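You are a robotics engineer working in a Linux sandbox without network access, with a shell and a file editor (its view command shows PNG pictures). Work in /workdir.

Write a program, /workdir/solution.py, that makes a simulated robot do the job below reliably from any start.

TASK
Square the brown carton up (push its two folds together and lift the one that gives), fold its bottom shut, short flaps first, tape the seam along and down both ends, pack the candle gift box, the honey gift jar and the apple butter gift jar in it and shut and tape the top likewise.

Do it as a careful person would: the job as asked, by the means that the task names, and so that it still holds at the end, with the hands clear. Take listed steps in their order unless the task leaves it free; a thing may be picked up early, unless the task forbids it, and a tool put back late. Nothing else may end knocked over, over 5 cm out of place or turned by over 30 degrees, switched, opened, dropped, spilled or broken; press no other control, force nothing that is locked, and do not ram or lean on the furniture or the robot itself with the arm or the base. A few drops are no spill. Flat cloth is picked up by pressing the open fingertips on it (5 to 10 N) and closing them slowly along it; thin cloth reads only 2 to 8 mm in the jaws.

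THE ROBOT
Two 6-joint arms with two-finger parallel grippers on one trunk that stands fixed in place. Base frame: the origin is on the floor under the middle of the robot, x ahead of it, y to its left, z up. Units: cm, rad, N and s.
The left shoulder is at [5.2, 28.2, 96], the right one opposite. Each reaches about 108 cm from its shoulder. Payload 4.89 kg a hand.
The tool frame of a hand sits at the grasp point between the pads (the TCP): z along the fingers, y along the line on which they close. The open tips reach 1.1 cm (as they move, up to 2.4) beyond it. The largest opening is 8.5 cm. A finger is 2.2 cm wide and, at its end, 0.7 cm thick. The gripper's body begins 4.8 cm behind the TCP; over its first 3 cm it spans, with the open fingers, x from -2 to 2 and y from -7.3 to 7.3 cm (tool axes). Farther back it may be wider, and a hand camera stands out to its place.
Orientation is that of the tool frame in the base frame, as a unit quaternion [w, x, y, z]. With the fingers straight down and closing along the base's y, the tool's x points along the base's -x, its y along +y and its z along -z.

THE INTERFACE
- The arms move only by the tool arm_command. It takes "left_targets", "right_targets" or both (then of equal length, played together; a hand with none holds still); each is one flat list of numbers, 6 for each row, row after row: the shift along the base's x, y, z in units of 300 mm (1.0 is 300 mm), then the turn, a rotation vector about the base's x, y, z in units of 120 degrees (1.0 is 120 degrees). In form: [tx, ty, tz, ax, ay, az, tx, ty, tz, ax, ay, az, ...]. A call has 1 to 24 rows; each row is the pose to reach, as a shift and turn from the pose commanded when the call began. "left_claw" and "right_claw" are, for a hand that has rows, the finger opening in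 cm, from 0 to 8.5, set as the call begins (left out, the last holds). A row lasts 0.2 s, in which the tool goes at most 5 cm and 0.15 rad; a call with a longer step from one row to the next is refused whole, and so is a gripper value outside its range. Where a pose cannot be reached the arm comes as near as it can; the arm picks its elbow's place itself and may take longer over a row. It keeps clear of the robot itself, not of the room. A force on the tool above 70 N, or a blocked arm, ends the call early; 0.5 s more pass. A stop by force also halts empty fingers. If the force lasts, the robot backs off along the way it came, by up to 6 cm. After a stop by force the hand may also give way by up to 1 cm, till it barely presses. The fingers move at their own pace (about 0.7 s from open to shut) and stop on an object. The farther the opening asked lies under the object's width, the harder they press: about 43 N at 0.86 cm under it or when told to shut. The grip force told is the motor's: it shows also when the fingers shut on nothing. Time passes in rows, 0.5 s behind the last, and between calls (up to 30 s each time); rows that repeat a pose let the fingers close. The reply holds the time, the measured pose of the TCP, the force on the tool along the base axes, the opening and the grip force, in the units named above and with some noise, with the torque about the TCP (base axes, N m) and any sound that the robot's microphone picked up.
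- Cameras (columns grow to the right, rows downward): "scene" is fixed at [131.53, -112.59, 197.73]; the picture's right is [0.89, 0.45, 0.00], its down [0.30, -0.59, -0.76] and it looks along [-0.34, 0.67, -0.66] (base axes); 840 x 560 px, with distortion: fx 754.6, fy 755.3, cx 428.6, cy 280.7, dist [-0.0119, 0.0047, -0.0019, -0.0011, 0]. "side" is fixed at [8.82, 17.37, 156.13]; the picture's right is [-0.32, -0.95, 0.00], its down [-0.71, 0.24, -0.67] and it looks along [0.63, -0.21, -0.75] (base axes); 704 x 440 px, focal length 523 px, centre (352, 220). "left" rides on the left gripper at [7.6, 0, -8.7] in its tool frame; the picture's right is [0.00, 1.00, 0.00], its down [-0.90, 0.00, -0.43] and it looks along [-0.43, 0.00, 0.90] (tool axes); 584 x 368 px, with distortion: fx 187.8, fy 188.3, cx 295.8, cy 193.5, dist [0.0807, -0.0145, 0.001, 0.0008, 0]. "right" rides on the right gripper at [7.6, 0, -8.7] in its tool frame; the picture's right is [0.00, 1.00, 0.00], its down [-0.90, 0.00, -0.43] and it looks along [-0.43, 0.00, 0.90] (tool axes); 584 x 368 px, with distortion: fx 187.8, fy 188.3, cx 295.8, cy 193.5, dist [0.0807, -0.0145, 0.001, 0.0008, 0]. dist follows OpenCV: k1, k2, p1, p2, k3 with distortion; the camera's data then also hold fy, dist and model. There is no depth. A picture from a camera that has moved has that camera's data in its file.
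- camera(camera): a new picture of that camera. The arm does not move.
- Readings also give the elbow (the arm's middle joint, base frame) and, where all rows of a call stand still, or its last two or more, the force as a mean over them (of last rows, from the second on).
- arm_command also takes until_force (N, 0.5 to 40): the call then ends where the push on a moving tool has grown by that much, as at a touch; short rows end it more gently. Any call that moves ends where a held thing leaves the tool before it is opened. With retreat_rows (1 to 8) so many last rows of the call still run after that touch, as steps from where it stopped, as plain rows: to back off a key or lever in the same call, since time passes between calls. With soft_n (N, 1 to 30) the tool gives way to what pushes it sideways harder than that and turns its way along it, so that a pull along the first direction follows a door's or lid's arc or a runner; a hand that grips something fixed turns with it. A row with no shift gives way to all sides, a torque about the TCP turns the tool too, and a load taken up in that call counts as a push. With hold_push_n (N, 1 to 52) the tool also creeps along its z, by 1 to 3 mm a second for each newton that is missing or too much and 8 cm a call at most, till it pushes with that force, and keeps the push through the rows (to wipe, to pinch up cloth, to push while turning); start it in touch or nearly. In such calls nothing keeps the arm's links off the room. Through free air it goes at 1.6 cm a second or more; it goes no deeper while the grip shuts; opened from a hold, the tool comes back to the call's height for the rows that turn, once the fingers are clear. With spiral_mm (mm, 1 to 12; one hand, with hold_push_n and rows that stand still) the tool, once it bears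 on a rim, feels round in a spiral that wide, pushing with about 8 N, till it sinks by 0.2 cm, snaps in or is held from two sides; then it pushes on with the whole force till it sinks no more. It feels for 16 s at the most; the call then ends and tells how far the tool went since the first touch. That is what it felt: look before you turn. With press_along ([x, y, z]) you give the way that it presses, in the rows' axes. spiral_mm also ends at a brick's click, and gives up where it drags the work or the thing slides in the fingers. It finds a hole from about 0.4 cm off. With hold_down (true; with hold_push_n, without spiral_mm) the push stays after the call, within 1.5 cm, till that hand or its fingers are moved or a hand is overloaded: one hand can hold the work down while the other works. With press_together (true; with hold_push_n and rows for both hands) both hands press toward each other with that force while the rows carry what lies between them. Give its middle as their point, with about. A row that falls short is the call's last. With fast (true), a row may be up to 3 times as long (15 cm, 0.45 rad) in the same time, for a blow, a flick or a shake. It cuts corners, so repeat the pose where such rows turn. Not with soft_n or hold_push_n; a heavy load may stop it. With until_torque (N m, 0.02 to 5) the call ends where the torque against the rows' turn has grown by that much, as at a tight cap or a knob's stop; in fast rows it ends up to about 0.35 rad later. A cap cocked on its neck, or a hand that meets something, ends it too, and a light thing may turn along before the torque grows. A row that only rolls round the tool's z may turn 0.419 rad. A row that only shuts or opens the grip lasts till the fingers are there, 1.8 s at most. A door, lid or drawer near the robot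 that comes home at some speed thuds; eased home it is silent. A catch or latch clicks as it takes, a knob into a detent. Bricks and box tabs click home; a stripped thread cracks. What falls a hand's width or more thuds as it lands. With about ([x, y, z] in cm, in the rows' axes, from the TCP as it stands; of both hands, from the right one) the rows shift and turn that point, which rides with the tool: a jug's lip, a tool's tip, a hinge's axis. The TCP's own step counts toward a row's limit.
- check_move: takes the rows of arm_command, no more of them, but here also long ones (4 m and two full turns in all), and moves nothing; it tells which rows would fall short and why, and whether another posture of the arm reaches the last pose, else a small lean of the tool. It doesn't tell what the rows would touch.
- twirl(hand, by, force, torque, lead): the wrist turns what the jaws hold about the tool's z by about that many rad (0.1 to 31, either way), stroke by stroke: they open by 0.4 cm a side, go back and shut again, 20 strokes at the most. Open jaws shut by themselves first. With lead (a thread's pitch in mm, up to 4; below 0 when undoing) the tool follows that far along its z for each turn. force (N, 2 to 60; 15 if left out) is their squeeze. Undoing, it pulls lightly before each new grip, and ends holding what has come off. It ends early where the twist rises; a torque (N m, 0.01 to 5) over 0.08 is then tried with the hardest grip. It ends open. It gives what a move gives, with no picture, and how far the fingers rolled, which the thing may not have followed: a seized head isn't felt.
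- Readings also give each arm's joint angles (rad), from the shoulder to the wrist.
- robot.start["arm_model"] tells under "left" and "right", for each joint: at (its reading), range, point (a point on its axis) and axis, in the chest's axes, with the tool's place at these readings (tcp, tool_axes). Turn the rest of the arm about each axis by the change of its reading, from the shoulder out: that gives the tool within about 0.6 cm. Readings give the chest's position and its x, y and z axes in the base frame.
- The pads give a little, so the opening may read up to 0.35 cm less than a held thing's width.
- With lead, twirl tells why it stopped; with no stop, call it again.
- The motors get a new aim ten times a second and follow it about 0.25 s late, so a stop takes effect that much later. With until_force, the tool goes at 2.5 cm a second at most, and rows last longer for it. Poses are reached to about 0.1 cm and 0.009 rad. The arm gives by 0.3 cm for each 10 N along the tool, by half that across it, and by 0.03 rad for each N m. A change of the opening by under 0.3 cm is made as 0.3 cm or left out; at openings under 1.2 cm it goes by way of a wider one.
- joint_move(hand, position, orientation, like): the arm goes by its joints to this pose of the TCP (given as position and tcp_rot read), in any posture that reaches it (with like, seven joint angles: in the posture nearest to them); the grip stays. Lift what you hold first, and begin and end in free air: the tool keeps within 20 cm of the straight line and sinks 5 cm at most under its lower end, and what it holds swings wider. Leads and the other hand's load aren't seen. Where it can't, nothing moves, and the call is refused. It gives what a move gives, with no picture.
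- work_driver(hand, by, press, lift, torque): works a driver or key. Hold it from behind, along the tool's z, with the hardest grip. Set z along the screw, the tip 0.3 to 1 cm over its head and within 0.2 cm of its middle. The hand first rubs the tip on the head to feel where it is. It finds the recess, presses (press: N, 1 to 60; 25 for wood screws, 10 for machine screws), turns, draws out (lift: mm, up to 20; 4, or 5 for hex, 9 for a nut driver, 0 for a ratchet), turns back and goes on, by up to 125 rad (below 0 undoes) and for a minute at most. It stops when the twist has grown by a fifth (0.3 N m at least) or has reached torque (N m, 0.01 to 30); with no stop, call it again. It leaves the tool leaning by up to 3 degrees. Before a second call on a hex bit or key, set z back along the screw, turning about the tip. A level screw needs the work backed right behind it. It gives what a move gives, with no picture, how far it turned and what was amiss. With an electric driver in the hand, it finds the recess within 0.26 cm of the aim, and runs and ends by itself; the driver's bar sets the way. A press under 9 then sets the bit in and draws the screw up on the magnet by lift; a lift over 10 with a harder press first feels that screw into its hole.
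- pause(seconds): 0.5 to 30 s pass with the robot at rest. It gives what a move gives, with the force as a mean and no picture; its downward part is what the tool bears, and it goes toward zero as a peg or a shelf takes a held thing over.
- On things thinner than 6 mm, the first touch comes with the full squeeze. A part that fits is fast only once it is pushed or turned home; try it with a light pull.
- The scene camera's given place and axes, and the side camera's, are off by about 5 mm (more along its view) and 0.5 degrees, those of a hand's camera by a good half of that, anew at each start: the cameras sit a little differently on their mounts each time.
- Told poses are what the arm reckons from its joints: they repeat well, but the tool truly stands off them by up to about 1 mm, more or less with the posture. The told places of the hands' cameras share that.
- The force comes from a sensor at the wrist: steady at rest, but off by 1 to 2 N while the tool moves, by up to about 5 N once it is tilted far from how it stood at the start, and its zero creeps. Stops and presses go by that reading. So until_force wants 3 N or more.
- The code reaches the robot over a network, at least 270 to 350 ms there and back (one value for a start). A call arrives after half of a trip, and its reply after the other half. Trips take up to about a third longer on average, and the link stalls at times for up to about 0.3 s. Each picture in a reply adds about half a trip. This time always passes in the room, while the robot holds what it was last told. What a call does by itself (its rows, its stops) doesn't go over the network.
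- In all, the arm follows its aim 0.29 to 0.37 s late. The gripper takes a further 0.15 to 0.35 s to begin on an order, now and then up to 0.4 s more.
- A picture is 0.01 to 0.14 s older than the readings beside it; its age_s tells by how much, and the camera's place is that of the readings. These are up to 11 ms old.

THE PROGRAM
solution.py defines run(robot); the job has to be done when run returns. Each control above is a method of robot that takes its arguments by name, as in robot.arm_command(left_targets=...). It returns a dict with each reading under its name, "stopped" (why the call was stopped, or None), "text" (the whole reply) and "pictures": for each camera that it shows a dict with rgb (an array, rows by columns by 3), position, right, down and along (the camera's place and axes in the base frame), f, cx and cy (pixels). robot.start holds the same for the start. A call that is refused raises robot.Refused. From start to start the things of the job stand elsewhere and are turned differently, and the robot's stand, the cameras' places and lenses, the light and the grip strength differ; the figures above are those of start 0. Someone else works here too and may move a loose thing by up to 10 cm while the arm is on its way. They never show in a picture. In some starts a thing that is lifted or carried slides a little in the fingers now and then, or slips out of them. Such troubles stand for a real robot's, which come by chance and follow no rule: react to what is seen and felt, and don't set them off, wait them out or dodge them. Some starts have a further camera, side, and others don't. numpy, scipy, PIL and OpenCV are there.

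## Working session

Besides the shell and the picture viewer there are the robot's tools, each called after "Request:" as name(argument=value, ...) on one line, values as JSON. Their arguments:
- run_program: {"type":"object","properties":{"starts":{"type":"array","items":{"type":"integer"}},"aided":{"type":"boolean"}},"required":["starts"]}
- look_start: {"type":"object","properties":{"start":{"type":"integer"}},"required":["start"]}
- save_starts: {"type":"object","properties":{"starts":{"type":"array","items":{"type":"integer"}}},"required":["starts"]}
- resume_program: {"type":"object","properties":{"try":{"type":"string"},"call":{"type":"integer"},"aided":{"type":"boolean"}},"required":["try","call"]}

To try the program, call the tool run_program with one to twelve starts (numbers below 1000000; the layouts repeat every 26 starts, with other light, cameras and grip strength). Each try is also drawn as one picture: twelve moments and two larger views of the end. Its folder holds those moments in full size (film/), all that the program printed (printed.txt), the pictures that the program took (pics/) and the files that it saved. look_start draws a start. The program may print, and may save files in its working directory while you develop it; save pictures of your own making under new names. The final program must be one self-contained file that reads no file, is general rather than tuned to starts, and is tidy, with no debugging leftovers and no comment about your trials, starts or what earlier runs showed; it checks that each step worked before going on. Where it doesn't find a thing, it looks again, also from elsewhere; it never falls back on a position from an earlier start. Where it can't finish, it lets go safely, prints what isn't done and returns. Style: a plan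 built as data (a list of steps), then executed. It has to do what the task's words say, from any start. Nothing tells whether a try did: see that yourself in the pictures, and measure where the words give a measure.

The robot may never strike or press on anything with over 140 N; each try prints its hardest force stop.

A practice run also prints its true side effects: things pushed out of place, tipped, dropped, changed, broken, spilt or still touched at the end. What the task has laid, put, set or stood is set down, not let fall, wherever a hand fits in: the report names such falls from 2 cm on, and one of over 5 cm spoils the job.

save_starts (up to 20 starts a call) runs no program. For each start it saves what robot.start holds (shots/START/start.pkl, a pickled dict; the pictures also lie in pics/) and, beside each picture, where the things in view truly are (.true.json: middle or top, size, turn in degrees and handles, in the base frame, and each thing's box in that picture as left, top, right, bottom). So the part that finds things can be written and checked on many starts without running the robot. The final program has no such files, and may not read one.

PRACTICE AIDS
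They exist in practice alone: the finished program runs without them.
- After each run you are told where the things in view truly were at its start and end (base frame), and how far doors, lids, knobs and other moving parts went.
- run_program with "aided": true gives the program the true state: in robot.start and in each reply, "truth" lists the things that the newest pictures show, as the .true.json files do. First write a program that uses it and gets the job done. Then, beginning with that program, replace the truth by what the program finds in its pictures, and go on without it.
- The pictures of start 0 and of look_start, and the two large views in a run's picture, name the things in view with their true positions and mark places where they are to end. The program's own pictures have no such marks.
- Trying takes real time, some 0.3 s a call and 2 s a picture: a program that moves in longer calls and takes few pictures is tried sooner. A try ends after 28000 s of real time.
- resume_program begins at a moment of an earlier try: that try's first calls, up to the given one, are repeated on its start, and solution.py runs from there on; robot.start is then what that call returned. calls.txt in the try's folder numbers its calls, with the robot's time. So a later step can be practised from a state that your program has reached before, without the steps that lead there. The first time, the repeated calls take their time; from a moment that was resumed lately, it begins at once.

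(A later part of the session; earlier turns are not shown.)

```bash
cd /workdir; cat src/5_eyes.py src/6_poses.py
```

```text
# ---------------------------------------------------------------- finding the things

GOODS = (CANDLES, HONEY, APPLE_BUTTER)
# From how high, and from how far short of each quarter of the table, it is surveyed.
SURVEYS = ((46, 15), (50, 28), (36, 10))


def printed_end(views, spot):
    """The flat carton's spot, heading for the end with the printed wall: that is the fold which can rise."""
    grid = np.dstack([*np.meshgrid(np.arange(2, 14, 0.15), np.arange(-4.5, 4.5, 0.15)), np.full((60, 80), 1.2)])

    def roughness(way):
        total = 0.0
        for view in views:
            light, card = (view.sample(view.colours[name], way.world(grid)) for name in ('light', 'card'))
            shown = cv2.erode(cv2.blur(card, (9, 9)), disc(4)) > 0.6
            total += float((np.abs(light - cv2.blur(light, (9, 9))) / (light + 10))[shown].sum()) / max(shown.sum(), 1000)
        return total

    return max((spot, spot.step(yaw=180)), key=roughness)


def lid_end(views, kind, spot):
    """A lying jar's spot, heading for its lid, which is darker than honey and lighter than apple butter."""
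    band = [[(u, JAR_RADIUS * sin(a), JAR_RADIUS * (1 + cos(a))) for a in range(-50, 51, 10)] for u in np.arange(1.9, 3, 0.2)]

    def light(way):
        lights = np.array([view.sample(view.colours['light'], way.world(band)) for view in views])
        votes = np.array([view.sample(view.evidence(kind.shape()[0].look), way.world(band)) for view in views])
        return np.percentile(lights[votes >= min(votes.max(), 0.5)], 35)

    return (min if kind is HONEY else max)((spot, spot.step(yaw=180)), key=light)


class Eyes:
    """Finds the things in pictures and keeps where they are."""

    def __init__(self, robot, arms, bench):
        self.robot, self.arms, self.bench = robot, arms, bench
        self.fixed = [camera for camera in robot.start['pictures'] if camera not in HANDS]
        self.known, self.views = {}, []

    def take(self, *cameras):
        return [View(self.robot.camera(camera=camera)['pictures'][camera], self.bench, 1.0 if camera in HANDS else 0.3)
                for camera in cameras]

    def look_over(self, hand, place, height):
        """Pictures of a place from two points above it."""
        return [view for short, higher in ((12, 8), (0, 0))
                for view in self.look_from({hand: overlook(hand, place - short * outward(hand, place), height + higher)})]

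    def look_from(self, goals):
        """Pictures by the hands from these poses, one after the other if the arms would be in each other's way."""
        goals = {hand: self.arms.raised(hand, pose) for hand, pose in goals.items()}
        if len(goals) > 1 and self.arms.free_route(goals) is None:
            return [view for hand, pose in goals.items() for view in self.look_from({hand: pose})]
        self.arms.travel(goals, dict.fromkeys(goals, 8.5))
        return self.take(*goals)

    def only_for(self, name, views):
        """The views without the other things, whose colours could be taken for those of a small thing."""
        others = [points for other, points in self.bench.things.items() if other != name]
        return views if name == 'carton' else [view.blanked(others) for view in views]

    def keep(self, match):
        self.known[match.kind.name] = match
        self.bench.note(match.kind.name, extent(match))

    def expect(self, kind, spot, extras=None):
        """Notes where a thing should be now that it has been handled."""
        self.keep(Match(kind, spot, kind.extras if extras is None else extras, 0.0, False))

    def spot(self, kind):
        return self.known[kind.name].spot

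    def astray(self, kind):
        """Whether a thing has been in a hand since it was last seen on the table."""
        return kind.name not in self.bench.things

    def survey(self, height, short):
        """Pictures of the whole table: of each quarter by a free hand, and by the fixed cameras."""
        cells = Bench.CELLS[self.bench.top & Bench.NEAR]
        along = np.linalg.svd(cells - cells.mean(axis=0), full_matrices=False)[2][0]
        quarters = [part.mean(axis=0) for part in np.array_split(cells[np.argsort(cells @ along * along[1])], 4)]
        views = []
        for right, left in ((0, 2), (1, 3)):
            views += self.look_from({hand: overlook(hand, quarters[index] - short * outward(hand, quarters[index]), height)
                                     for hand, index in (('left', left), ('right', right)) if not self.arms.held[hand]})
        return views + self.take(*self.fixed)

    def searches(self, views, kinds):
        """The best fit for each form of a thing, wherever no other thing is known to be."""
        name, free = kinds[0].name, Bench.NEAR.copy()
        for other, points in self.bench.things.items():
            if other != name:
                free &= depth_inside(~self.bench.footprint(points)) > 1.5
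        yaw = self.known[name].spot.yaw if name in self.known else 0.0
        return [search(views, kind, free, yaw) for kind in kinds]

    def seek(self, views, *kinds):
        """Looks for a thing anywhere in the views, and tells whether it is found."""
        match = best_of(self.searches(self.only_for(kinds[0].name, views), kinds))
        if match.sound:
            self.keep(match)
        return match.sound

    def hunt(self, *kinds):
        """Finds a thing that is not where it was: over the place where a hand lost it, or else by surveys."""
        name = kinds[0].name
        if name in self.arms.lost and self.seek(self.look_over(*self.arms.lost[name], 42) + self.take(*self.fixed), *kinds):
            return
        if not any(self.seek(self.survey(*survey), *kinds) for survey in SURVEYS):
            raise Trouble(f'the {name} is not to be found')

    def take_stock(self):
        """Maps the table and finds all that the job needs."""
        views = self.take(*HANDS, *self.fixed)
        self.bench.find_top(views)
        self.bench.find_obstacles()
        for survey in SURVEYS:
            views += self.survey(*survey)
            self.bench.find_top(views)
            missing = [kind.name for kind in (FLAT, GUN, *GOODS) if not self.seek(views, kind)]
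            if not missing:
                self.bench.find_obstacles()
                self.expect(FLAT, printed_end(views, self.spot(FLAT)))
                return
        raise Trouble('not found: ' + ', '.join(missing))

    def sees_tape(self, spot, top):
        """Whether the last look from both ends shows a strip, unlike the card beside it, all along and down both ends."""
        def contrast(view, track):
            grid = spot.world([[(u, v, z) for v in (-1, 0, 1, -5.5, -4.5, -3.5, 3.5, 4.5, 5.5)] for u, z in track])
            layers = view.sample(view.colours['blueness'], grid), np.log(view.sample(view.colours['light'], grid) + 1)
            return sum(np.abs(np.median(layer[:, :3], axis=1) - np.median(layer[:, 3:], axis=1)) for layer in layers)

        seam = np.max([contrast(view, [(u, top) for u in range(-10, 11, 2)]) for view in self.views], axis=0)
        tabs = [contrast(view, [(side * END, top - down) for down in (1.5, 2.5, 3.5)]) for view, side in zip(self.views, (-1, 1))]
        print('   tape', seam.min().round(2), np.min(tabs, axis=1).round(2))
        return min(seam.min(), np.min(tabs)) > 0.15

    def inspect(self, look, *kinds, tolerance=3.0):
        """Sees a thing in the near views that `look` takes of its last known place, and follows it if it has moved."""
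        for _ in range(4):
            before = self.known[kinds[0].name]
            views = self.views = self.only_for(kinds[0].name, look(before))
            match = best_of([fit(views, kind, before.spot, before.extras if kind is before.kind else None) for kind in kinds])
            if match.kind is not kinds[0]:
                match = best_of([match, *self.searches(views, kinds)])
            if match.sound:
                self.keep(match)
                if match.spot.near(before.spot, tolerance, 12) and match.kind is before.kind:
                    return match
            elif not self.seek(views + self.take(*self.fixed), *kinds):
                self.hunt(*kinds)
        raise Trouble(f'the {kinds[0].name} is not to be seen as it should be')


# ---------------------------------------------------------------- where the hands go at the carton
# A spot is the middle of the carton's footprint. The left hand works on its -u end and its +v side.

def at_ends(spot):
    return ('left', -spot.u), ('right', spot.u)


def at_sides(spot):
    return ('left', spot.v), ('right', -spot.v)


def watch_poses(match):
    """Both hands looking at the carton from its ends, or as nearly so as the arms allow."""
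    if match.kind is FLAT:
        return {hand: overlook(hand, match.spot.p + vec(0, side, 0), 30) for hand, side in (('left', 17), ('right', -17))}
    top = extent(match)[:, 2].max() - TABLE
    spot = Spot(*match.spot.p[:2], np.clip(wrap(match.spot.yaw + 65, 180), -40, 35) - 65)
    return {hand: within_reach(hand, Pose(spot.at(z=max(top, 15) + 7) + out * 19, leaning(-out, 28))) for hand, out in at_ends(spot)}


def slide_poses(spot, way, reach):
    """Shut fingertips on the flat carton, on either side of its middle."""
    line = spot.step(yaw=way)
    return {hand: touching(line.at(z=1.3) + out * reach, UP, leaning(-out, 12), 0) for hand, out in at_ends(line)}


def heel_pose(spot, lean, gap=0.0):
    """The left fingers at the foot of the fold that stays on the table."""
    R = leaning(spot.u, lean)
    return Pose(spot.at(-HALF_LENGTH - gap, 0, 0.05 + 2.5 * sin(lean)) - R @ vec(-1.1, 0, tip_reach(5)), R)


def fold_pose(spot, angle, press=0.0, depth=1.6):
    """The right fingers against the fold that rises, with the end walls at this angle to the table."""
    lean = float(np.interp(angle, [60, 85, 105, 115], [0, 25, 45, 55]))
    R, normal = leaning(-spot.u, -lean), spot.u * cos(lean) + UP * sin(lean)
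    fold = spot.at(HALF_LENGTH + 2 * HALF_WIDTH * cos(angle), 0, BOARD + 2 * HALF_WIDTH * sin(angle))
    fold += normal * (BOARD * max(sin(angle - lean), sin(lean)) - press)
    return Pose(fold - R @ vec(-1.1, 0, tip_reach(5) - depth), R)


CLAMP_CLAWS = {'left': 6.0, 'right': 0.0}


def clamp_poses(spot, height, share, gap):
    """The hands against the end walls, part way through a quarter turn: the left one drives, the right is the pivot."""
    rolls = {'left': 45 - 90 * share, 'right': 44 - 44 * share}
    return {hand: touching(spot.at(z=height) + out * (END + gap), out,
                           frame(-out * cos(60) - spin(spot.u, rolls[hand]) @ UP * sin(60), out), CLAMP_CLAWS[hand])
            for hand, out in at_ends(spot)}


def flap_pose(hinge, out, angle, radius, lean, opening, gap):
    """Fingertips on the outside of a flap that is folded inward by this angle."""
    along, normal = UP * cos(angle) - out * sin(angle), out * cos(angle) + UP * sin(angle)
    R = leaning(-out, lean)
    if angle < -lean:
        return Pose(hinge + along * FLAP + R @ vec(1.45 + gap, 0, 2.0 - tip_reach(opening)), R)
    return touching(hinge + along * radius + normal * (BOARD + gap), normal, R, opening)


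def short_flap_poses(spot, hinge, angle, gap=0.0):
    return {hand: flap_pose(spot.at(z=hinge - 0.05) + out * HALF_LENGTH, out, angle, 5.5 - max(angle, 0) / 145, 22, 3, gap)
            for hand, out in at_ends(spot)}


def long_flap_poses(spot, hinge, angle, gap=0.0):
    lean = 25 if hinge == TOP_HINGE else float(np.interp(angle, [0, 40], [12, 25]))
    return {hand: flap_pose(spot.at(z=hinge + 0.15) + out * HALF_WIDTH, out, angle, 5.5 - max(angle, 0) / 100, lean, 6, gap)
            for hand, out in at_sides(spot)}


def spread_poses(spot, angle, gap=0.0):
    """Fingertips on the insides of the long top flaps, which are folded outward by this angle."""
    poses = {}
    for (hand, out), (_, end) in zip(at_sides(spot), at_ends(spot)):
        along, normal = UP * cos(angle) + out * sin(angle), UP * sin(angle) - out * cos(angle)
        point = spot.at(z=TOP_HINGE + 0.1) + out * HALF_WIDTH + end * 4 + along * 5.8 + normal * gap
        poses[hand] = touching(point, normal, frame(-UP, out), 3)
    return poses


def straddle(spot, hinge, angle):
    """The pose and opening in which the left hand holds both long flaps at this angle, a finger on each."""
    opening = min(8.5, 2 * (HALF_WIDTH - 5.6 * sin(angle) + BOARD * cos(angle)))
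    return touching(spot.at(-3, 0, hinge + 5.6 * cos(angle) + BOARD * sin(angle)), UP, leaning(spot.u, 25), opening), opening


def pin_pose(spot, top):
    """The left fingertips on the shut carton, beside the tape and out of the gun's way."""
    return touching(spot.at(-4, 5.8, top), UP, frame(spot.u * 1.19 - spot.v * 1.43 - UP, spot.v), 0)


# The hand in the gun's frame, as it is meant to hold it.
GUN_GRIP = Pose(vec(3.5, 0, 0.4), frame(vec(1, 0, -1), vec(1, 0, 1)))


def gun_load(grip):
    """The gun as balls in the frame of the hand."""
    return [(*(vec(u, v, 0) - grip.p) @ grip.R, radius)
            for u, v, radius in ((-4.5, 0, 2.4), (*ROLL[:2], 5.8), (18.5, -1, 3.2), (22.5, -2.8, 3.0))]


def gun_grip_pose(kind, spot, grip=GUN_GRIP):
    rest = ON_NOSE if kind is GUN_ON_NOSE else ON_PLATE
    return Pose(spot.world(rest.p + rest.R @ grip.p), spot.axes.T @ rest.R @ grip.R)


def roller_pose(spot, u, z, facing, press, lean, grip=GUN_GRIP):
    """The right hand bearing with the gun's roller on the point (u, z) of a face, allowing for how the grip gives.

    The face looks toward +u at 0 and up at 90. The gun hangs straight down at a lean of 0.
    """
    normal, along = spot.u * cos(facing) + UP * sin(facing), spot.u * sin(lean) - UP * cos(lean)
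    across, lever = cross(-spot.v, along), ROLLER[0] - grip.p[0]
    give = press * (0.04 * along * (along @ normal) + 3e-4 * lever ** 2 * across * (across @ normal))
    axes = np.column_stack([along, across, -spot.v])
    origin = spot.at(u, 0, z) + normal * ROLLER_RADIUS - give - axes @ ROLLER
    return Pose(origin + axes @ grip.p, axes @ grip.R)


# How each gift is held: its width, the TCP's place on it, its radius. How it is packed: the TCP's place in the carton,
# the tool's tilt, and the least share of it that shows its colour there.
Handling = namedtuple('Handling', 'width offset height radius place tilt shown')
HANDLING = {CANDLES.name: Handling(4.8, 2.0, 3.2, 6.5, (5.2, 2.0, 1.3), 14, 0.06),
            HONEY.name: Handling(5.35, 0.0, 5.3, 2.7, (-0.6, 3.3, 0.4), 0, 0.45),
            APPLE_BUTTER.name: Handling(5.35, 0.0, 5.3, 2.7, (-0.6, -3.3, 0.4), 0, 0.45)}
OVER_FLAPS = TOP_HINGE + FLAP + 2


def packed_pose(spot, name):
    how = HANDLING[name]
    return Pose(spot.at(*how.place) + UP * how.height, spin(-spot.v, how.tilt) @ frame(-UP, -spot.v * np.sign(how.place[1])))


# ---------------------------------------------------------------- choosing where to work

Station = namedtuple('Station', 'poses load', defaults=((),))


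def squaring_stations(flat):
    spot = flat.step(-HALF_WIDTH)
    return [Station({'left': heel_pose(spot, 0, 1.5), 'right': fold_pose(spot, 0, -1.5, 0.3)}),
            Station({'left': heel_pose(spot, 38, 0.5), 'right': fold_pose(spot, 105)}),
            Station({'right': fold_pose(spot, 135)})]


def carrying_stations(flat, work):
    return [Station(clamp_poses(flat.step(-HALF_WIDTH).toward(work, share), SIDE, 0, gap))
            for share, gap in ((0, 3), (0, 0), (0.3, 0), (0.6, 0))]


def making_stations(spot):
    stations = [Station(clamp_poses(spot, *place))
                for place in ((SIDE, 0, 3), (HALF_TUBE, 0, 3), (13, 0.25, 0), (16, 0.45, 0), (HALF_TUBE, 1, 3), (6, 1, 3))]
    for hinge, wide in ((BOTTOM_HINGE, 0), (TOP_HINGE, -55)):
        top = hinge + 0.4
        stations += [Station(short_flap_poses(spot, hinge, angle, gap)) for angle, gap in ((0, 3), (140, 0))]
        stations += [Station(lifted(long_flap_poses(spot, hinge, angle, gap), height))
                     for angle, gap, height in ((wide, 2, 0), (wide, 2, 5), (90, 0, 0))]
        stations += [Station({'left': straddle(spot, hinge, 90)[0], 'right': roller_pose(spot, *place)}, gun_load(GUN_GRIP))
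                     for place in ((END + 4, top - 6, 0, 0, 0), (3, top, 90, 0, 0))]
        stations += [Station({'left': pin_pose(spot, top), 'right': roller_pose(spot, *place)}, gun_load(GUN_GRIP))
                     for place in ((-4, top, 90, 0, 20), (-END, top - 1, 180, 0, 56), (-END - 3, top - 6, 180, 0, 50))]
    stations += [Station(spread_poses(spot, angle)) for angle in (0, 80)]
    stations += [Station(lifted(clamp_poses(spot, height, share, 5.5), 8)) for height in (SIDE, HALF_TUBE) for share in (0, 1)]
    return stations + [Station({hand: packed_pose(spot, kind.name)}) for kind in GOODS for hand in HANDS]


def carpet(spot, half_u, half_v):
    """Small balls that cover a rectangle on the table."""
    points = spot.world(block(np.linspace(-half_u, half_u, 11), np.linspace(-half_v, half_v, 8), (1,)))
    return np.column_stack([points, np.full(len(points), 0.5)])


def bodies(station):
    return [body(hand, joints(hand, pose)[0], station.load if hand == 'right' else ())[1] for hand, pose in station.poses.items()]


class Planner:
    """Chooses where the carton is squared and made up, and where gifts that are in the way wait meanwhile."""
    MOVABLE = ('table', 'carton', *HANDLING)

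    def __init__(self, eyes, bench):
        self.eyes, self.bench = eyes, bench
        self.square = self.work = self.busy = None

    def margins(self, stations, without=MOVABLE):
        """For each station the least room: to the joints' limits, between the arms, and to what is on the table."""
        margins = []
        for station in stations:
            balls = bodies(station)
            gaps = [arm_gap(one[:ARM_BALLS], other) for one, other in itertools.permutations(balls, 2)]
            margins.append(min(self.bench.headroom(np.vstack(balls), without), *gaps,
                               *(room(hand, pose) for hand, pose in station.poses.items())))
        return np.array(margins)

    def support(self, spot, half_u, half_v):
        return self.bench.read(self.bench.inset, spot.world(block((-half_u, half_u), (-half_v, half_v), (0,)))).min()

    def squaring_margins(self, flat):
        return np.append(self.margins(squaring_stations(flat) + carrying_stations(flat, self.work)),
                         [self.support(flat, HALF_FLAT + 2, 4), self.support(flat, HALF_FLAT, HALF_TUBE) + 5,
                          self.bench.headroom(carpet(flat, HALF_FLAT, HALF_TUBE), self.MOVABLE) + 1])

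    def making_margins(self, spot):
        return np.append(self.margins(making_stations(spot)),
                         [self.support(spot, END, SIDE), self.bench.headroom(carpet(spot, END, 16), self.MOVABLE)])

    def slide_route(self, start, goal):
        """The spots through which the flat carton passes, turning on the way or at its end, and the room round it."""
        routes = [[start.toward(goal, share) for share in np.linspace(0, 1, 9)]]
        shifted = Spot(*goal.p[:2], start.yaw)
        routes.append([a.toward(b, share) for a, b in ((start, shifted), (shifted, goal)) for share in np.linspace(0, 1, 5)])
        rooms = [min(3.0, *(self.bench.headroom(carpet(spot, HALF_FLAT, HALF_TUBE), self.MOVABLE) for spot in route[2:]))
                 for route in routes]
        return routes[int(np.argmax(rooms))], max(rooms)

    def best_spot(self, worth, start):
        """Starts from the best few of some spots that face the robot, on the way from the start to before its chest."""
        def improved(seed):
            return seed.step(*climb(lambda state: worth(seed.step(*state)), vec(0, 0, 0), (1, 1, 3), [(-40, 40)] * 3, 4, 1))

        seeds = [Spot(*start.toward(Spot(60, -5), share).p[:2], yaw) for share in (0, 0.3, 0.6, 0.9) for yaw in (-45, -65, -85)]
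        return max(map(improved, sorted(seeds, key=worth)[-4:]), key=worth)

    def choose(self):
        flat = self.eyes.spot(FLAT)

        def ease(margins):
            return -float((np.maximum(4 - margins, 0) ** 2).sum())

        def squaring_worth(spot):
            return (ease(np.append(self.squaring_margins(spot), self.slide_route(flat, spot)[1] + 1))
                    - 0.1 * norm(spot.p - flat.p) - 0.03 * abs(wrap(spot.yaw - flat.yaw)))

        self.work = self.best_spot(lambda spot: ease(self.making_margins(spot)) - 0.1 * norm(spot.p - flat.p), flat)
        self.square = flat if self.squaring_margins(flat).min() >= 2 else self.best_spot(squaring_worth, flat)
        if min(self.squaring_margins(self.square).min(), self.making_margins(self.work).min()) < 0:
            raise Trouble('there is no place on the table where the arms can work on the carton')
        stations = squaring_stations(self.square) + carrying_stations(self.square, self.work) + making_stations(self.work)
        balls = [ball for station in stations for ball in bodies(station)]
        balls += [carpet(spot, HALF_FLAT, HALF_TUBE) for spot in self.slide_route(flat, self.square)[0]]
        balls += [carpet(self.square.step(-HALF_WIDTH).toward(self.work, share), END + 4, 16) for share in (0, 0.5, 1)]
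        balls = np.vstack(balls)
        self.busy = balls[balls[:, 2] - balls[:, 3] < TABLE + 12]

    def elbow_room(self, places, radius):
        """The room between gifts at these places and all that moves while the carton is made up."""
        beside = np.linalg.norm(places[:, None, :2] - self.busy[None, :, :2], axis=2) - radius
        return (np.hypot(np.maximum(beside, 0), np.maximum(self.busy[:, 2] - TABLE - JAR_HEIGHT, 0)) - self.busy[:, 3]).min(axis=1)

    def in_the_way(self, kind):
        return self.elbow_room(self.eyes.spot(kind).p[None], HANDLING[kind.name].radius)[0] < 2.5

    def parkings(self, kind, hand, off_the_way=4.5):
        """The free places that are this far out of the way and within the hand's reach, the nearest first."""
        radius, heights = HANDLING[kind.name].radius, self.bench.heights(('table', kind.name))
        free = (self.bench.inset > radius + 3) & (depth_inside(heights <= 0) > radius + 7)
        places = Bench.CELLS[::2, ::2][free[::2, ::2]]
        places = places[self.elbow_room(places, radius) > off_the_way]
        for place in sorted(places, key=lambda place: norm(place - self.eyes.spot(kind).p)):
            if self.margins([Station({hand: Pose(place + UP * 4, leaning(outward(hand, place), 0))})], ('table', kind.name))[0] > 3:
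                yield place
```

```bash
cd /workdir; cat src/7_carton.py src/8a_gifts.py src/9_plan.py
```

```text
# ---------------------------------------------------------------- working on the carton

def both(opening):
    return dict.fromkeys(HANDS, opening)


class Carton:
    """Slides, squares, turns and folds the carton."""

    def __init__(self, arms, eyes, planner):
        self.arms, self.eyes, self.planner = arms, eyes, planner

    def look(self, *kinds):
        return self.eyes.inspect(lambda match: self.eyes.look_from(watch_poses(match)), *kinds)

    def come_down(self, poses, claws, height=7.0):
        self.arms.travel(lifted(poses, height), claws)
        self.arms.approach(poses)

    def rise(self, height):
        self.arms.move({hand: within_reach(hand, pose) for hand, pose in lifted(self.arms.aim, height).items()}, step=2.0)

    def slide_once(self, route):
        """Takes the flat carton along a route under two fingertips, set as far apart as the arms allow."""
        def worth(choice):
            stations = [slide_poses(spot, *choice) for spot in (route[0], route[len(route) // 2], route[-1])]
            on_table = min(self.planner.bench.read(self.planner.bench.inset, pose.p) for poses in stations for pose in poses.values())
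            return 3 * min(3.0, on_table, self.planner.margins(map(Station, stations)).min()) + choice[1]

        choice = max(((way, reach) for way in range(0, 360, 15) for reach in (7, 9, 11, 13, 15, 17)
                      if reach * abs(cos(way)) <= HALF_FLAT - 2.5 and reach * abs(sin(way)) <= HALF_TUBE - 2.5), key=worth)
        start = slide_poses(route[0], *choice)
        self.arms.travel(lifted(start, 2.5), both(0))
        heights = {hand: self.arms.feel(hand, -UP * 4.5)[2] - start[hand].p[2] - 0.3 for hand in HANDS}
        self.arms.move(*({hand: moved(pose, UP * heights[hand]) for hand, pose in slide_poses(spot, *choice).items()}
                         for spot in route), step=1.0, turn=0.06)
        self.rise(6)
        self.eyes.expect(FLAT, route[-1])

    def slide(self):
        """Brings the flat carton to where it can be squared."""
        goal = self.planner.square
        enough = min(1.5, self.planner.squaring_margins(goal).min() - 0.8)
        for _ in range(7):
            spot = self.look(FLAT).spot
            if spot.near(goal, 3, 8) and self.planner.squaring_margins(spot).min() >= enough:
                return
            route = self.planner.slide_route(spot, goal)[0]
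            self.slide_once([stop for stop in route if abs(wrap(stop.yaw - spot.yaw)) <= 45])
        raise Trouble('the carton does not slide to its place')

    def open_up(self, spot):
        """Pushes the two folds together and lifts the one that gives. Tells the spot as the fingers felt it."""
        arms = self.arms
        arms.travel(lifted({'left': heel_pose(spot, 0, 1.5), 'right': fold_pose(spot, 0, -1.7, 0.3)}, 3), both(5))
        for hand in HANDS:
            arms.feel(hand, -UP * 4)
            if arms.aim[hand].p[2] > TABLE + tip_reach(5) + 0.5:
                raise Trouble(f'the {hand} hand came down on the carton')
            arms.shift(hand, UP * 0.05)
        arms.feel('right', -spot.u * 5, force=8)
        heel, fold = arms.aim['left'], arms.aim['right']
        if abs((fold.p - heel.p) @ spot.u - 2 * HALF_FLAT - 2.0) > 1.0:
            raise Trouble('the folds are not between the hands')
        spot = spot.step(spot.local(heel.p)[0] + HALF_LENGTH + 1.1)
        arms.move({'left': moved(heel, spot.u * 1.4), 'right': moved(fold, -spot.u * 1.65)}, step=0.2)
        arms.move(*({'left': moved(heel, spot.u * push), 'right': fold_pose(spot, angle, press, depth)}
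                    for angle, push, press, depth in ((5, 1.4, 1.65, 1.0), (10, 1.4, 1.6, 1.0), (20, 0.8, 1.0, 1.0),
                                                      (30, 0.4, 0.5, 1.3), (45, 0.2, 0.3, 1.6), (60, 0.0, 0.1, 1.6))), step=0.6)
        return spot

    def square(self):
        """Opens the carton into a tube and bends it past square, since its creases spring back."""
        arms, match = self.arms, self.look(self.eyes.known['carton'].kind)
        if match.kind is FLAT:
            self.slide()
            spot, angle = self.open_up(self.eyes.spot(FLAT).step(-HALF_WIDTH)), 60
        else:
            spot, angle = match.spot, match.extras[0]
            self.come_down({'left': heel_pose(spot, 0, 1.0), 'right': fold_pose(spot, angle, -1.5)}, both(5), 15)
        self.eyes.expect(TUBE, spot, (angle,))
        arms.move({'left': heel_pose(spot, 0, 0.5)}, {'left': heel_pose(spot, 38, 1.0)}, {'left': heel_pose(spot, 38, 0.5)},
                  step=1.0, turn=0.08)
        arms.move(*({'right': fold_pose(spot, a, 0.1)} for a in np.arange(angle + 5, 108, 5)), step=1.3)
        arms.move(*({'left': moved(heel_pose(spot, 38, gap), UP * height), 'right': fold_pose(spot, a, 0.2)}
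                    for gap, height, a in ((6.5, 3, 108), (14.5, 12, 112))), step=2.0)
        arms.move(*({'right': fold_pose(spot, a, 0.2)} for a in range(115, 136, 5)), step=1.0)
        arms.wait(15)
        arms.move(*({'right': fold_pose(spot, a, 0.2 if a > 100 else -0.2)} for a in range(130, 59, -5)), step=1.3)
        arms.shift('right', UP * 8)
        self.eyes.expect(TUBE, spot)
        self.check_square()

    def check_square(self):
        match = self.look(TUBE)
        if match.extras[0] < 12:
            self.eyes.expect(FLAT, match.spot.step(HALF_WIDTH))
        if match.extras[0] < 68:
            raise Trouble(f'the walls stand at only {match.extras[0]:.0f} degrees')

    def carry(self, start, goal, heights, turning, lift=1.5):
        """Squeezes the carton between the hands and sets it on another spot, with or without a quarter turn there."""
        def poses(spot, share, gap, raised=0.0):
            angle = 90 * share * turning
            return clamp_poses(spot, heights[0] * cos(angle) + heights[1] * sin(angle) + raised, share, gap)

        def ease(share):
            return self.planner.margins([Station(poses(spot, share, 3)) for spot in route]).min()

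        arms, route = self.arms, [start.toward(goal, share) for share in np.linspace(0, 1, 6)]
        first = 0 if turning else max((0.5, 0.25, 0.75, 0, 1), key=lambda share: min(ease(share), 3))
        if ease(first) < -1.5:
            raise Trouble('the arms cannot get round the carton')
        arms.travel(lifted(poses(start, first, 5.5), 8), CLAMP_CLAWS)
        arms.approach(poses(start, first, 3.0))
        rest = {hand: arms.force(hand) for hand in HANDS}
        arms.move(poses(start, first, -0.35), step=0.4)
        raised = 0.0
        try:
            if min((arms.force(hand) - rest[hand]) @ out for hand, out in at_ends(start)) < 3:
                raise Trouble('the carton is not between the hands')
            raised = lift
            arms.move(*(poses(spot, first, -0.35, lift) for spot in route),
                      *(poses(goal, share, -0.35, lift) for share in np.linspace(0, 1, 13) if turning), step=1.5)
        finally:
            held = lifted(arms.aim, -raised)
            apart = unit((held['right'].p - held['left'].p) * vec(1, 1, 0))
            opened = [{'left': moved(held['left'], -apart * gap), 'right': moved(held['right'], apart * gap)} for gap in (0.85, 3.4, 5.9)]
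            arms.move(held, opened[0], step=0.4)
            arms.move(opened[1], lifted(opened[2], 10), step=1.5)

    def turn(self, before, after, heights):
        """Turns the carton by a quarter, away from the robot, onto the work spot."""
        match = self.look(before, after) if self.eyes.known['carton'].kind is after else self.look(before)
        if match.kind is before:
            middle = match.spot.step(HALF_WIDTH * cos(match.extras[0])) if before is TUBE else match.spot
            self.carry(middle, self.planner.work, heights, True)
            self.eyes.expect(after, self.planner.work)
            if self.look(after, before).kind is not after:
                raise Trouble('the carton did not turn')

    def settle(self, kind):
        """Finds the standing carton, and takes it back to the work spot if it has come far from there."""
        match = self.look(kind)
        if not match.spot.near(self.planner.work, 3, 8):
            height = HALF_TUBE if kind is BOTTOM_UP else 6.3
            self.carry(match.spot, self.planner.work, (height, height), False, 0.6 if kind is BOTTOM_UP else 0.0)
            self.eyes.expect(kind, self.planner.work, match.extras)
            match = self.look(kind)
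        return match

    def bend(self, poses, angles, seconds, guarded=()):
        """Takes a pair of flaps through angles and holds them at the last. Both hands must feel their flap there."""
        rest = {hand: self.arms.force(hand) for hand in HANDS}
        if guarded and self.arms.move(*map(poses, guarded), step=0.5, until=20):
            self.arms.move(poses(guarded[0]), step=1.0)
            raise Jammed('the flaps catch on something')
        self.arms.move(*map(poses, angles), step=0.7)
        self.arms.wait(seconds)
        if min(norm(self.arms.force(hand) - rest[hand]) for hand in HANDS) < 1.3:
            raise Trouble('a hand has missed its flap')

    def fold_short_flaps(self, kind, hinge):
        """Bends both short flaps far past level and holds them there, so that they stay down."""
        match = self.settle(kind)
        poses = partial(short_flap_poses, match.spot, hinge)
        self.come_down(poses(0, 3), both(3))
        self.bend(poses, range(151, 158, 3), 15, guarded=range(0, 150, 5))
        self.arms.move(*map(poses, range(150, 59, -10)), lifted(poses(60), 10), step=1.2)
        self.eyes.expect(kind, match.spot, (90, 90, *match.extras[2:]))

    def fold_long_flaps(self, kind, hinge, start):
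        """Folds both long flaps down from an angle and holds them, so that one hand can shut them later."""
        spot = self.settle(kind).spot
        poses = partial(long_flap_poses, spot, hinge)
        self.come_down(poses(start, 2.0), both(6), 5)
        try:
            self.bend(poses, range(65, 101, 5), 20, guarded=range(start, 61, 5))
        except Jammed:
            self.rise(10)
            self.fold_short_flaps(kind, hinge)
            raise
        self.arms.move(*map(poses, range(95, 19, -5)), lifted(poses(20, 3), 6), step=1.0)
        self.eyes.expect(kind, spot, (90, 90, 52, 52))

    def spread_flaps(self):
        """Bends the long top flaps outward, to make room for a hand."""
        spot = self.settle(UPRIGHT).spot
        poses = partial(spread_poses, spot)
        self.come_down(poses(0, 1.5), both(3))
        self.bend(poses, range(0, 81, 5), 2)
        self.arms.move(*map(poses, range(75, 19, -5)), lifted(poses(20), 8), step=1.5)
        self.eyes.expect(UPRIGHT, spot, (0, 0, -44, -44))


# ---------------------------------------------------------------- handling the gifts

# Ways to turn a lying jar up: the side of the hand's camera, the hand's lean toward the lid, and the turn.
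UPENDINGS = ((1, 35, 90), (1, 20, 82), (1, 5, 67), (-1, 50, 90), (-1, 30, 70), (1, 0, 0), (-1, 0, 0))


def jar_pose(spot, side, lean, turn):
    """The hand on a jar that rests on the table with its lid raised by this turn."""
    R = leaning(-spot.u, lean - turn)
    return Pose(spot.at(z=JAR_RADIUS * cos(turn) + JAR_HEIGHT / 2 * sin(turn)) - 0.6 * R[:, 2], R if side > 0 else camera_over(R))


class Gifts:
    """Moves gifts out of the way, and packs them."""

    def __init__(self, arms, eyes, planner, carton):
        self.arms, self.eyes, self.planner, self.carton = arms, eyes, planner, carton

    def grasps(self, kind, spot):
        how = HANDLING[kind.name]
        ways = [heading(spot.yaw + turn) for turn in range(0, 360, kind.period or 20)]
        return [Pose(spot.at(z=how.height) - way * how.offset, frame(-UP, way)) for way in ways]

    def ease(self, hand, kind, pose):
        """The room that a hand has at a grasp, with a slight liking for its camera on the robot's side."""
        margins = self.planner.margins([Station({hand: pose}), Station({hand: moved(pose, UP * 10)})], ('table', kind.name))
        return min(margins.min(), 5.0) - 0.5 * pose.R[:, 0] @ outward(hand, pose.p)

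    def best_grasp(self, hand, kind, spot):
        return max(self.grasps(kind, spot), key=partial(self.ease, hand, kind))

    def look_before_grasp(self, hand, kind, match):
        return self.eyes.look_from({hand: moved(self.best_grasp(hand, kind, match.spot), UP * 10)})

    def pick(self, hand, kind):
        """Takes a gift from above."""
        arms, how = self.arms, HANDLING[kind.name]
        arms.travel({other: aside(other) for other in HANDS if other != hand})
        spot = self.eyes.inspect(partial(self.look_before_grasp, hand, kind), kind, tolerance=2.0).spot
        grasp = max(self.grasps(kind, spot), key=lambda pose: pose.R[:, 0] @ arms.aim[hand].R[:, 0])
        arms.move({hand: moved(grasp, UP * 7)})
        for height in (3, 0):
            arms.approach({hand: moved(grasp, UP * height)})
            near = fit(self.eyes.take(hand), kind, spot, stride=1.0)
            if not (near.sound and near.spot.near(spot, 1.2, 15)):
                raise Trouble(f'the {kind.name} is no longer under the hand')
        arms.grip(hand, kind, how.width - 0.45, how.width, [(how.offset + x, 0, how.height - 2.7, 3.0) for x in (2.7 - how.radius, how.radius - 2.7)])
        arms.shift(hand, UP * 3, step=1.5)

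    def set_down(self, hand, kind, pose, height):
        self.arms.travel({hand: moved(pose, UP * height)})
        self.lower(hand, kind, pose, height)

    def lower(self, hand, kind, pose, height):
        """Lowers a gift until it stands, lets go only then, and rises again."""
        arms = self.arms
        if not arms.move({hand: moved(pose, -UP * 1.5)}, step=0.5, until=4.0) or arms.aim[hand].p[2] > pose.p[2] + 2.4:
            raise Trouble(f'the {kind.name} did not come to stand')
        arms.release(hand, HANDLING[kind.name].width + 0.9)
        arms.move({hand: moved(pose, UP * max(height, 9))}, step=2.0)

    def put_on_table(self, hand, kind, place, yaws=range(0, 180, 30)):
        spots = [Spot(*place[:2], yaw) for yaw in (yaws if kind.period else [0])]
        pose, spot = max(((self.best_grasp(hand, kind, spot), spot) for spot in spots), key=lambda pair: self.ease(hand, kind, pair[0]))
        self.set_down(hand, kind, pose, 3)
        self.eyes.expect(kind, spot)

    def put_down_held(self):
        for hand, kind in self.arms.held.items():
            if kind and kind.name in HANDLING:
                self.put_on_table(hand, kind, next(self.planner.parkings(kind, hand), self.eyes.spot(kind).p))

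    def hands_for(self, kind):
        """The hands that can take a gift where it is; the left one first, unless it is short of room."""
        eases = {hand: min(self.ease(hand, kind, self.best_grasp(hand, kind, self.eyes.spot(kind))), 1.5) for hand in HANDS}
        if max(eases.values()) < -2:
            raise Trouble(f'no hand can get at the {kind.name}')
        return sorted((hand for hand in HANDS if eases[hand] >= -2), key=lambda hand: -eases[hand])

    def stand_up(self, kind, spot):
        """Takes a jar that lies on its side and sets it on a free place, turned up as far as there is room for."""
        def ease(hand, pose):
            stations = [Station({hand: pose}), Station({hand: moved(pose, UP * 4 - pose.R[:, 2] * 5)})]
            return min(*self.planner.margins(stations, ('table', kind.name)), 2.0, self.planner.margins(stations, (kind.name,))[0] * 4)

        def worth(choice):
            hand, (side, lean, turn) = choice
            return 2 * ease(hand, jar_pose(spot, side, lean, 0)) + turn / 90

        arms, width = self.arms, HANDLING[kind.name].width
        hand, (side, lean, turn) = max(itertools.product(HANDS, UPENDINGS), key=worth)
        taken, place = jar_pose(spot, side, lean, 0), next(self.planner.parkings(kind, hand), None)
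        if ease(hand, taken) < -1 or place is None:
            raise Trouble(f'there is no room to stand the {kind.name} up')
        stood = max((jar_pose(Spot(*place[:2], yaw), side, lean, turn) for yaw in range(0, 360, 20)),
                    key=lambda pose: ease(hand, pose) + 0.1 * room(hand, pose))
        arms.travel({hand: moved(taken, UP * 4 - taken.R[:, 2] * 5)}, {hand: 8.5})
        arms.approach({hand: taken})
        arms.grip(hand, kind, width - 0.6, width, [(0, 0, 0.6, 4.0)])
        arms.shift(hand, UP * 4, step=1.5)
        self.set_down(hand, kind, stood, 3)
        self.eyes.expect(kind, Spot(*place[:2]))
        arms.lose(hand, kind)

    def recover(self, kind):
        """Finds a gift that a hand has lost, sees how it lies, and stands it up if it is a jar on its side."""
        eyes, kinds = self.eyes, landings(kind)
        for _ in range(3) if kind.name in self.arms.lost else ():
            eyes.hunt(*kinds)
            hand, match = self.hands_for(kind)[0], eyes.known[kind.name]
            views = eyes.look_over(hand, match.spot.p, 22) + self.look_before_grasp(hand, kind, match)
            if not eyes.seek(views, *kinds):
                raise Trouble(f'the {kind.name} is not to be seen where it fell')
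            if eyes.known[kind.name].kind is kind:
                return
            self.stand_up(kind, lid_end(views, kind, eyes.spot(kind)))

    def set_aside(self, kind):
        for hand in self.hands_for(kind):
            place = next(self.planner.parkings(kind, hand), None)
            if place is not None:
                self.pick(hand, kind)
                self.put_on_table(hand, kind, place)
                if not self.eyes.inspect(lambda _: self.eyes.look_from({hand: self.arms.aim[hand]}), kind).spot.near(Spot(*place[:2]), 2.5):
                    raise Trouble(f'the {kind.name} is not where it was put')
                return
        raise Trouble(f'there is no free place for the {kind.name}')

    def clear_the_way(self):
        """Sets aside the gifts that stand where the carton and the hands will be."""
        for kind in sorted(GOODS, key=lambda kind: -norm(self.eyes.spot(kind).p - self.planner.work.p)):
            self.recover(kind)
            if self.planner.in_the_way(kind):
                self.set_aside(kind)

    def look_inside(self, hand, kind, spot):
        """How far a gift in the carton lies from its place there; None if it is not in the carton."""
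        how = HANDLING[kind.name]
        views = self.eyes.look_from({hand: moved(packed_pose(spot, kind.name), UP * OVER_FLAPS)})
        floor = self.eyes.bench.footprint(spot.world(block((-9.5, 9.5), (-6, 6), (0,))))
        match = search(views, kind._replace(least=how.shown), floor, spot.yaw + 90)
        return match.spot.p - spot.at(how.place[0], how.place[1] - how.offset) if match.sound else None

    def reseat(self, hand, kind, spot, off):
        """Lifts a gift that has slipped into the carton near its place, and sets it down properly."""
        arms, how, pose = self.arms, HANDLING[kind.name], packed_pose(spot, kind.name)
        arms.move({hand: moved(pose, off + UP * 9)}, claws={hand: how.width + 1.6})
        arms.approach({hand: moved(pose, off - UP * 0.3)})
        arms.grip(hand, kind, how.width - 0.45, how.width, ())
        arms.move({hand: moved(pose, off + UP * 4)}, {hand: moved(pose, UP * 4)})
        self.lower(hand, kind, pose, OVER_FLAPS)

    def pack(self, kind):
        spot, hand = self.carton.settle(UPRIGHT).spot, self.hands_for(kind)[0]
        off = self.look_inside(hand, kind, spot) if self.eyes.astray(kind) else None
        if off is None:
            self.recover(kind)
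            hand = self.hands_for(kind)[0]
            self.pick(hand, kind)
            self.set_down(hand, kind, packed_pose(spot, kind.name), OVER_FLAPS)
        elif self.arms.lost.pop(kind.name, None) and norm(off) < 2.5:
            self.reseat(hand, kind, spot, off)
        if self.look_inside(hand, kind, spot) is None:
            raise Trouble(f'the {kind.name} is not to be seen in the carton')


# ---------------------------------------------------------------- the job

Step = namedtuple('Step', 'what do')
TRIES = 5


class Job:
    def __init__(self, robot):
        self.bench = Bench()
        self.arms = Arms(robot, self.bench)
        self.eyes = Eyes(robot, self.arms, self.bench)
        self.planner = Planner(self.eyes, self.bench)
        self.carton = Carton(self.arms, self.eyes, self.planner)
        self.gifts = Gifts(self.arms, self.eyes, self.planner, self.carton)
        self.gun = TapeGun(self.arms, self.eyes, self.planner)
        self.rake = Rake(self.arms, self.eyes, self.planner, self.gifts, self.gun)
        self.taper = Taper(self.arms, self.eyes, self.carton, self.gun)

    def plan(self):
        carton, gifts, taper = self.carton, self.gifts, self.taper
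        return [Step('find the things', self.eyes.take_stock),
                Step('choose where to work', self.planner.choose),
                Step('clear the way', gifts.clear_the_way),
                Step('bring the tape gun within reach', self.rake.fetch),
                Step('square the carton', carton.square),
                Step('turn it bottom up', partial(carton.turn, TUBE, BOTTOM_UP, (SIDE, HALF_TUBE))),
                Step('fold the short bottom flaps', partial(carton.fold_short_flaps, BOTTOM_UP, BOTTOM_HINGE)),
                Step('fold the long bottom flaps', partial(carton.fold_long_flaps, BOTTOM_UP, BOTTOM_HINGE, 0)),
                Step('tape the bottom', partial(taper.tape, BOTTOM_UP, BOTTOM_HINGE)),
                Step('lay the carton on its side', partial(carton.turn, BOTTOM_UP, LYING, (HALF_TUBE, SIDE))),
                Step('stand it on its bottom', partial(carton.turn, LYING, UPRIGHT, (SIDE, 6.3))),
                Step('spread the long top flaps', carton.spread_flaps),
                *(Step(f'pack the {kind.name}', partial(gifts.pack, kind)) for kind in GOODS),
                Step('fold the short top flaps', partial(carton.fold_short_flaps, UPRIGHT, TOP_HINGE)),
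                Step('fold the long top flaps', partial(carton.fold_long_flaps, UPRIGHT, TOP_HINGE, -55)),
                Step('tape the top', partial(taper.tape, UPRIGHT, TOP_HINGE)),
                Step('leave the tape gun in order', self.gun.tidy),
                Step('take the hands away', partial(self.arms.travel, {hand: aside(hand) for hand in HANDS}))]

    def let_go(self):
        """Gets the hands clear, and sets down whatever they hold."""
        for action in (*(partial(self.arms.back_off, hand) for hand in HANDS), self.gun.put_back, self.gifts.put_down_held):
            try:
                action()
            except Trouble as trouble:
                print(f'letting go: {trouble}')

    def attempt(self, step):
        for _ in range(TRIES):
            try:
                step.do()
                return True
            except Trouble as trouble:
                print(f'{step.what}: {trouble}')
                self.let_go()
        return False


def run(robot):
    job = Job(robot)
    plan = job.plan()
    for index, step in enumerate(plan):
        if not job.attempt(step):
            print('Not done: ' + '; '.join(left.what for left in plan[index:]))
            return
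    print('The carton is packed and taped.')
```

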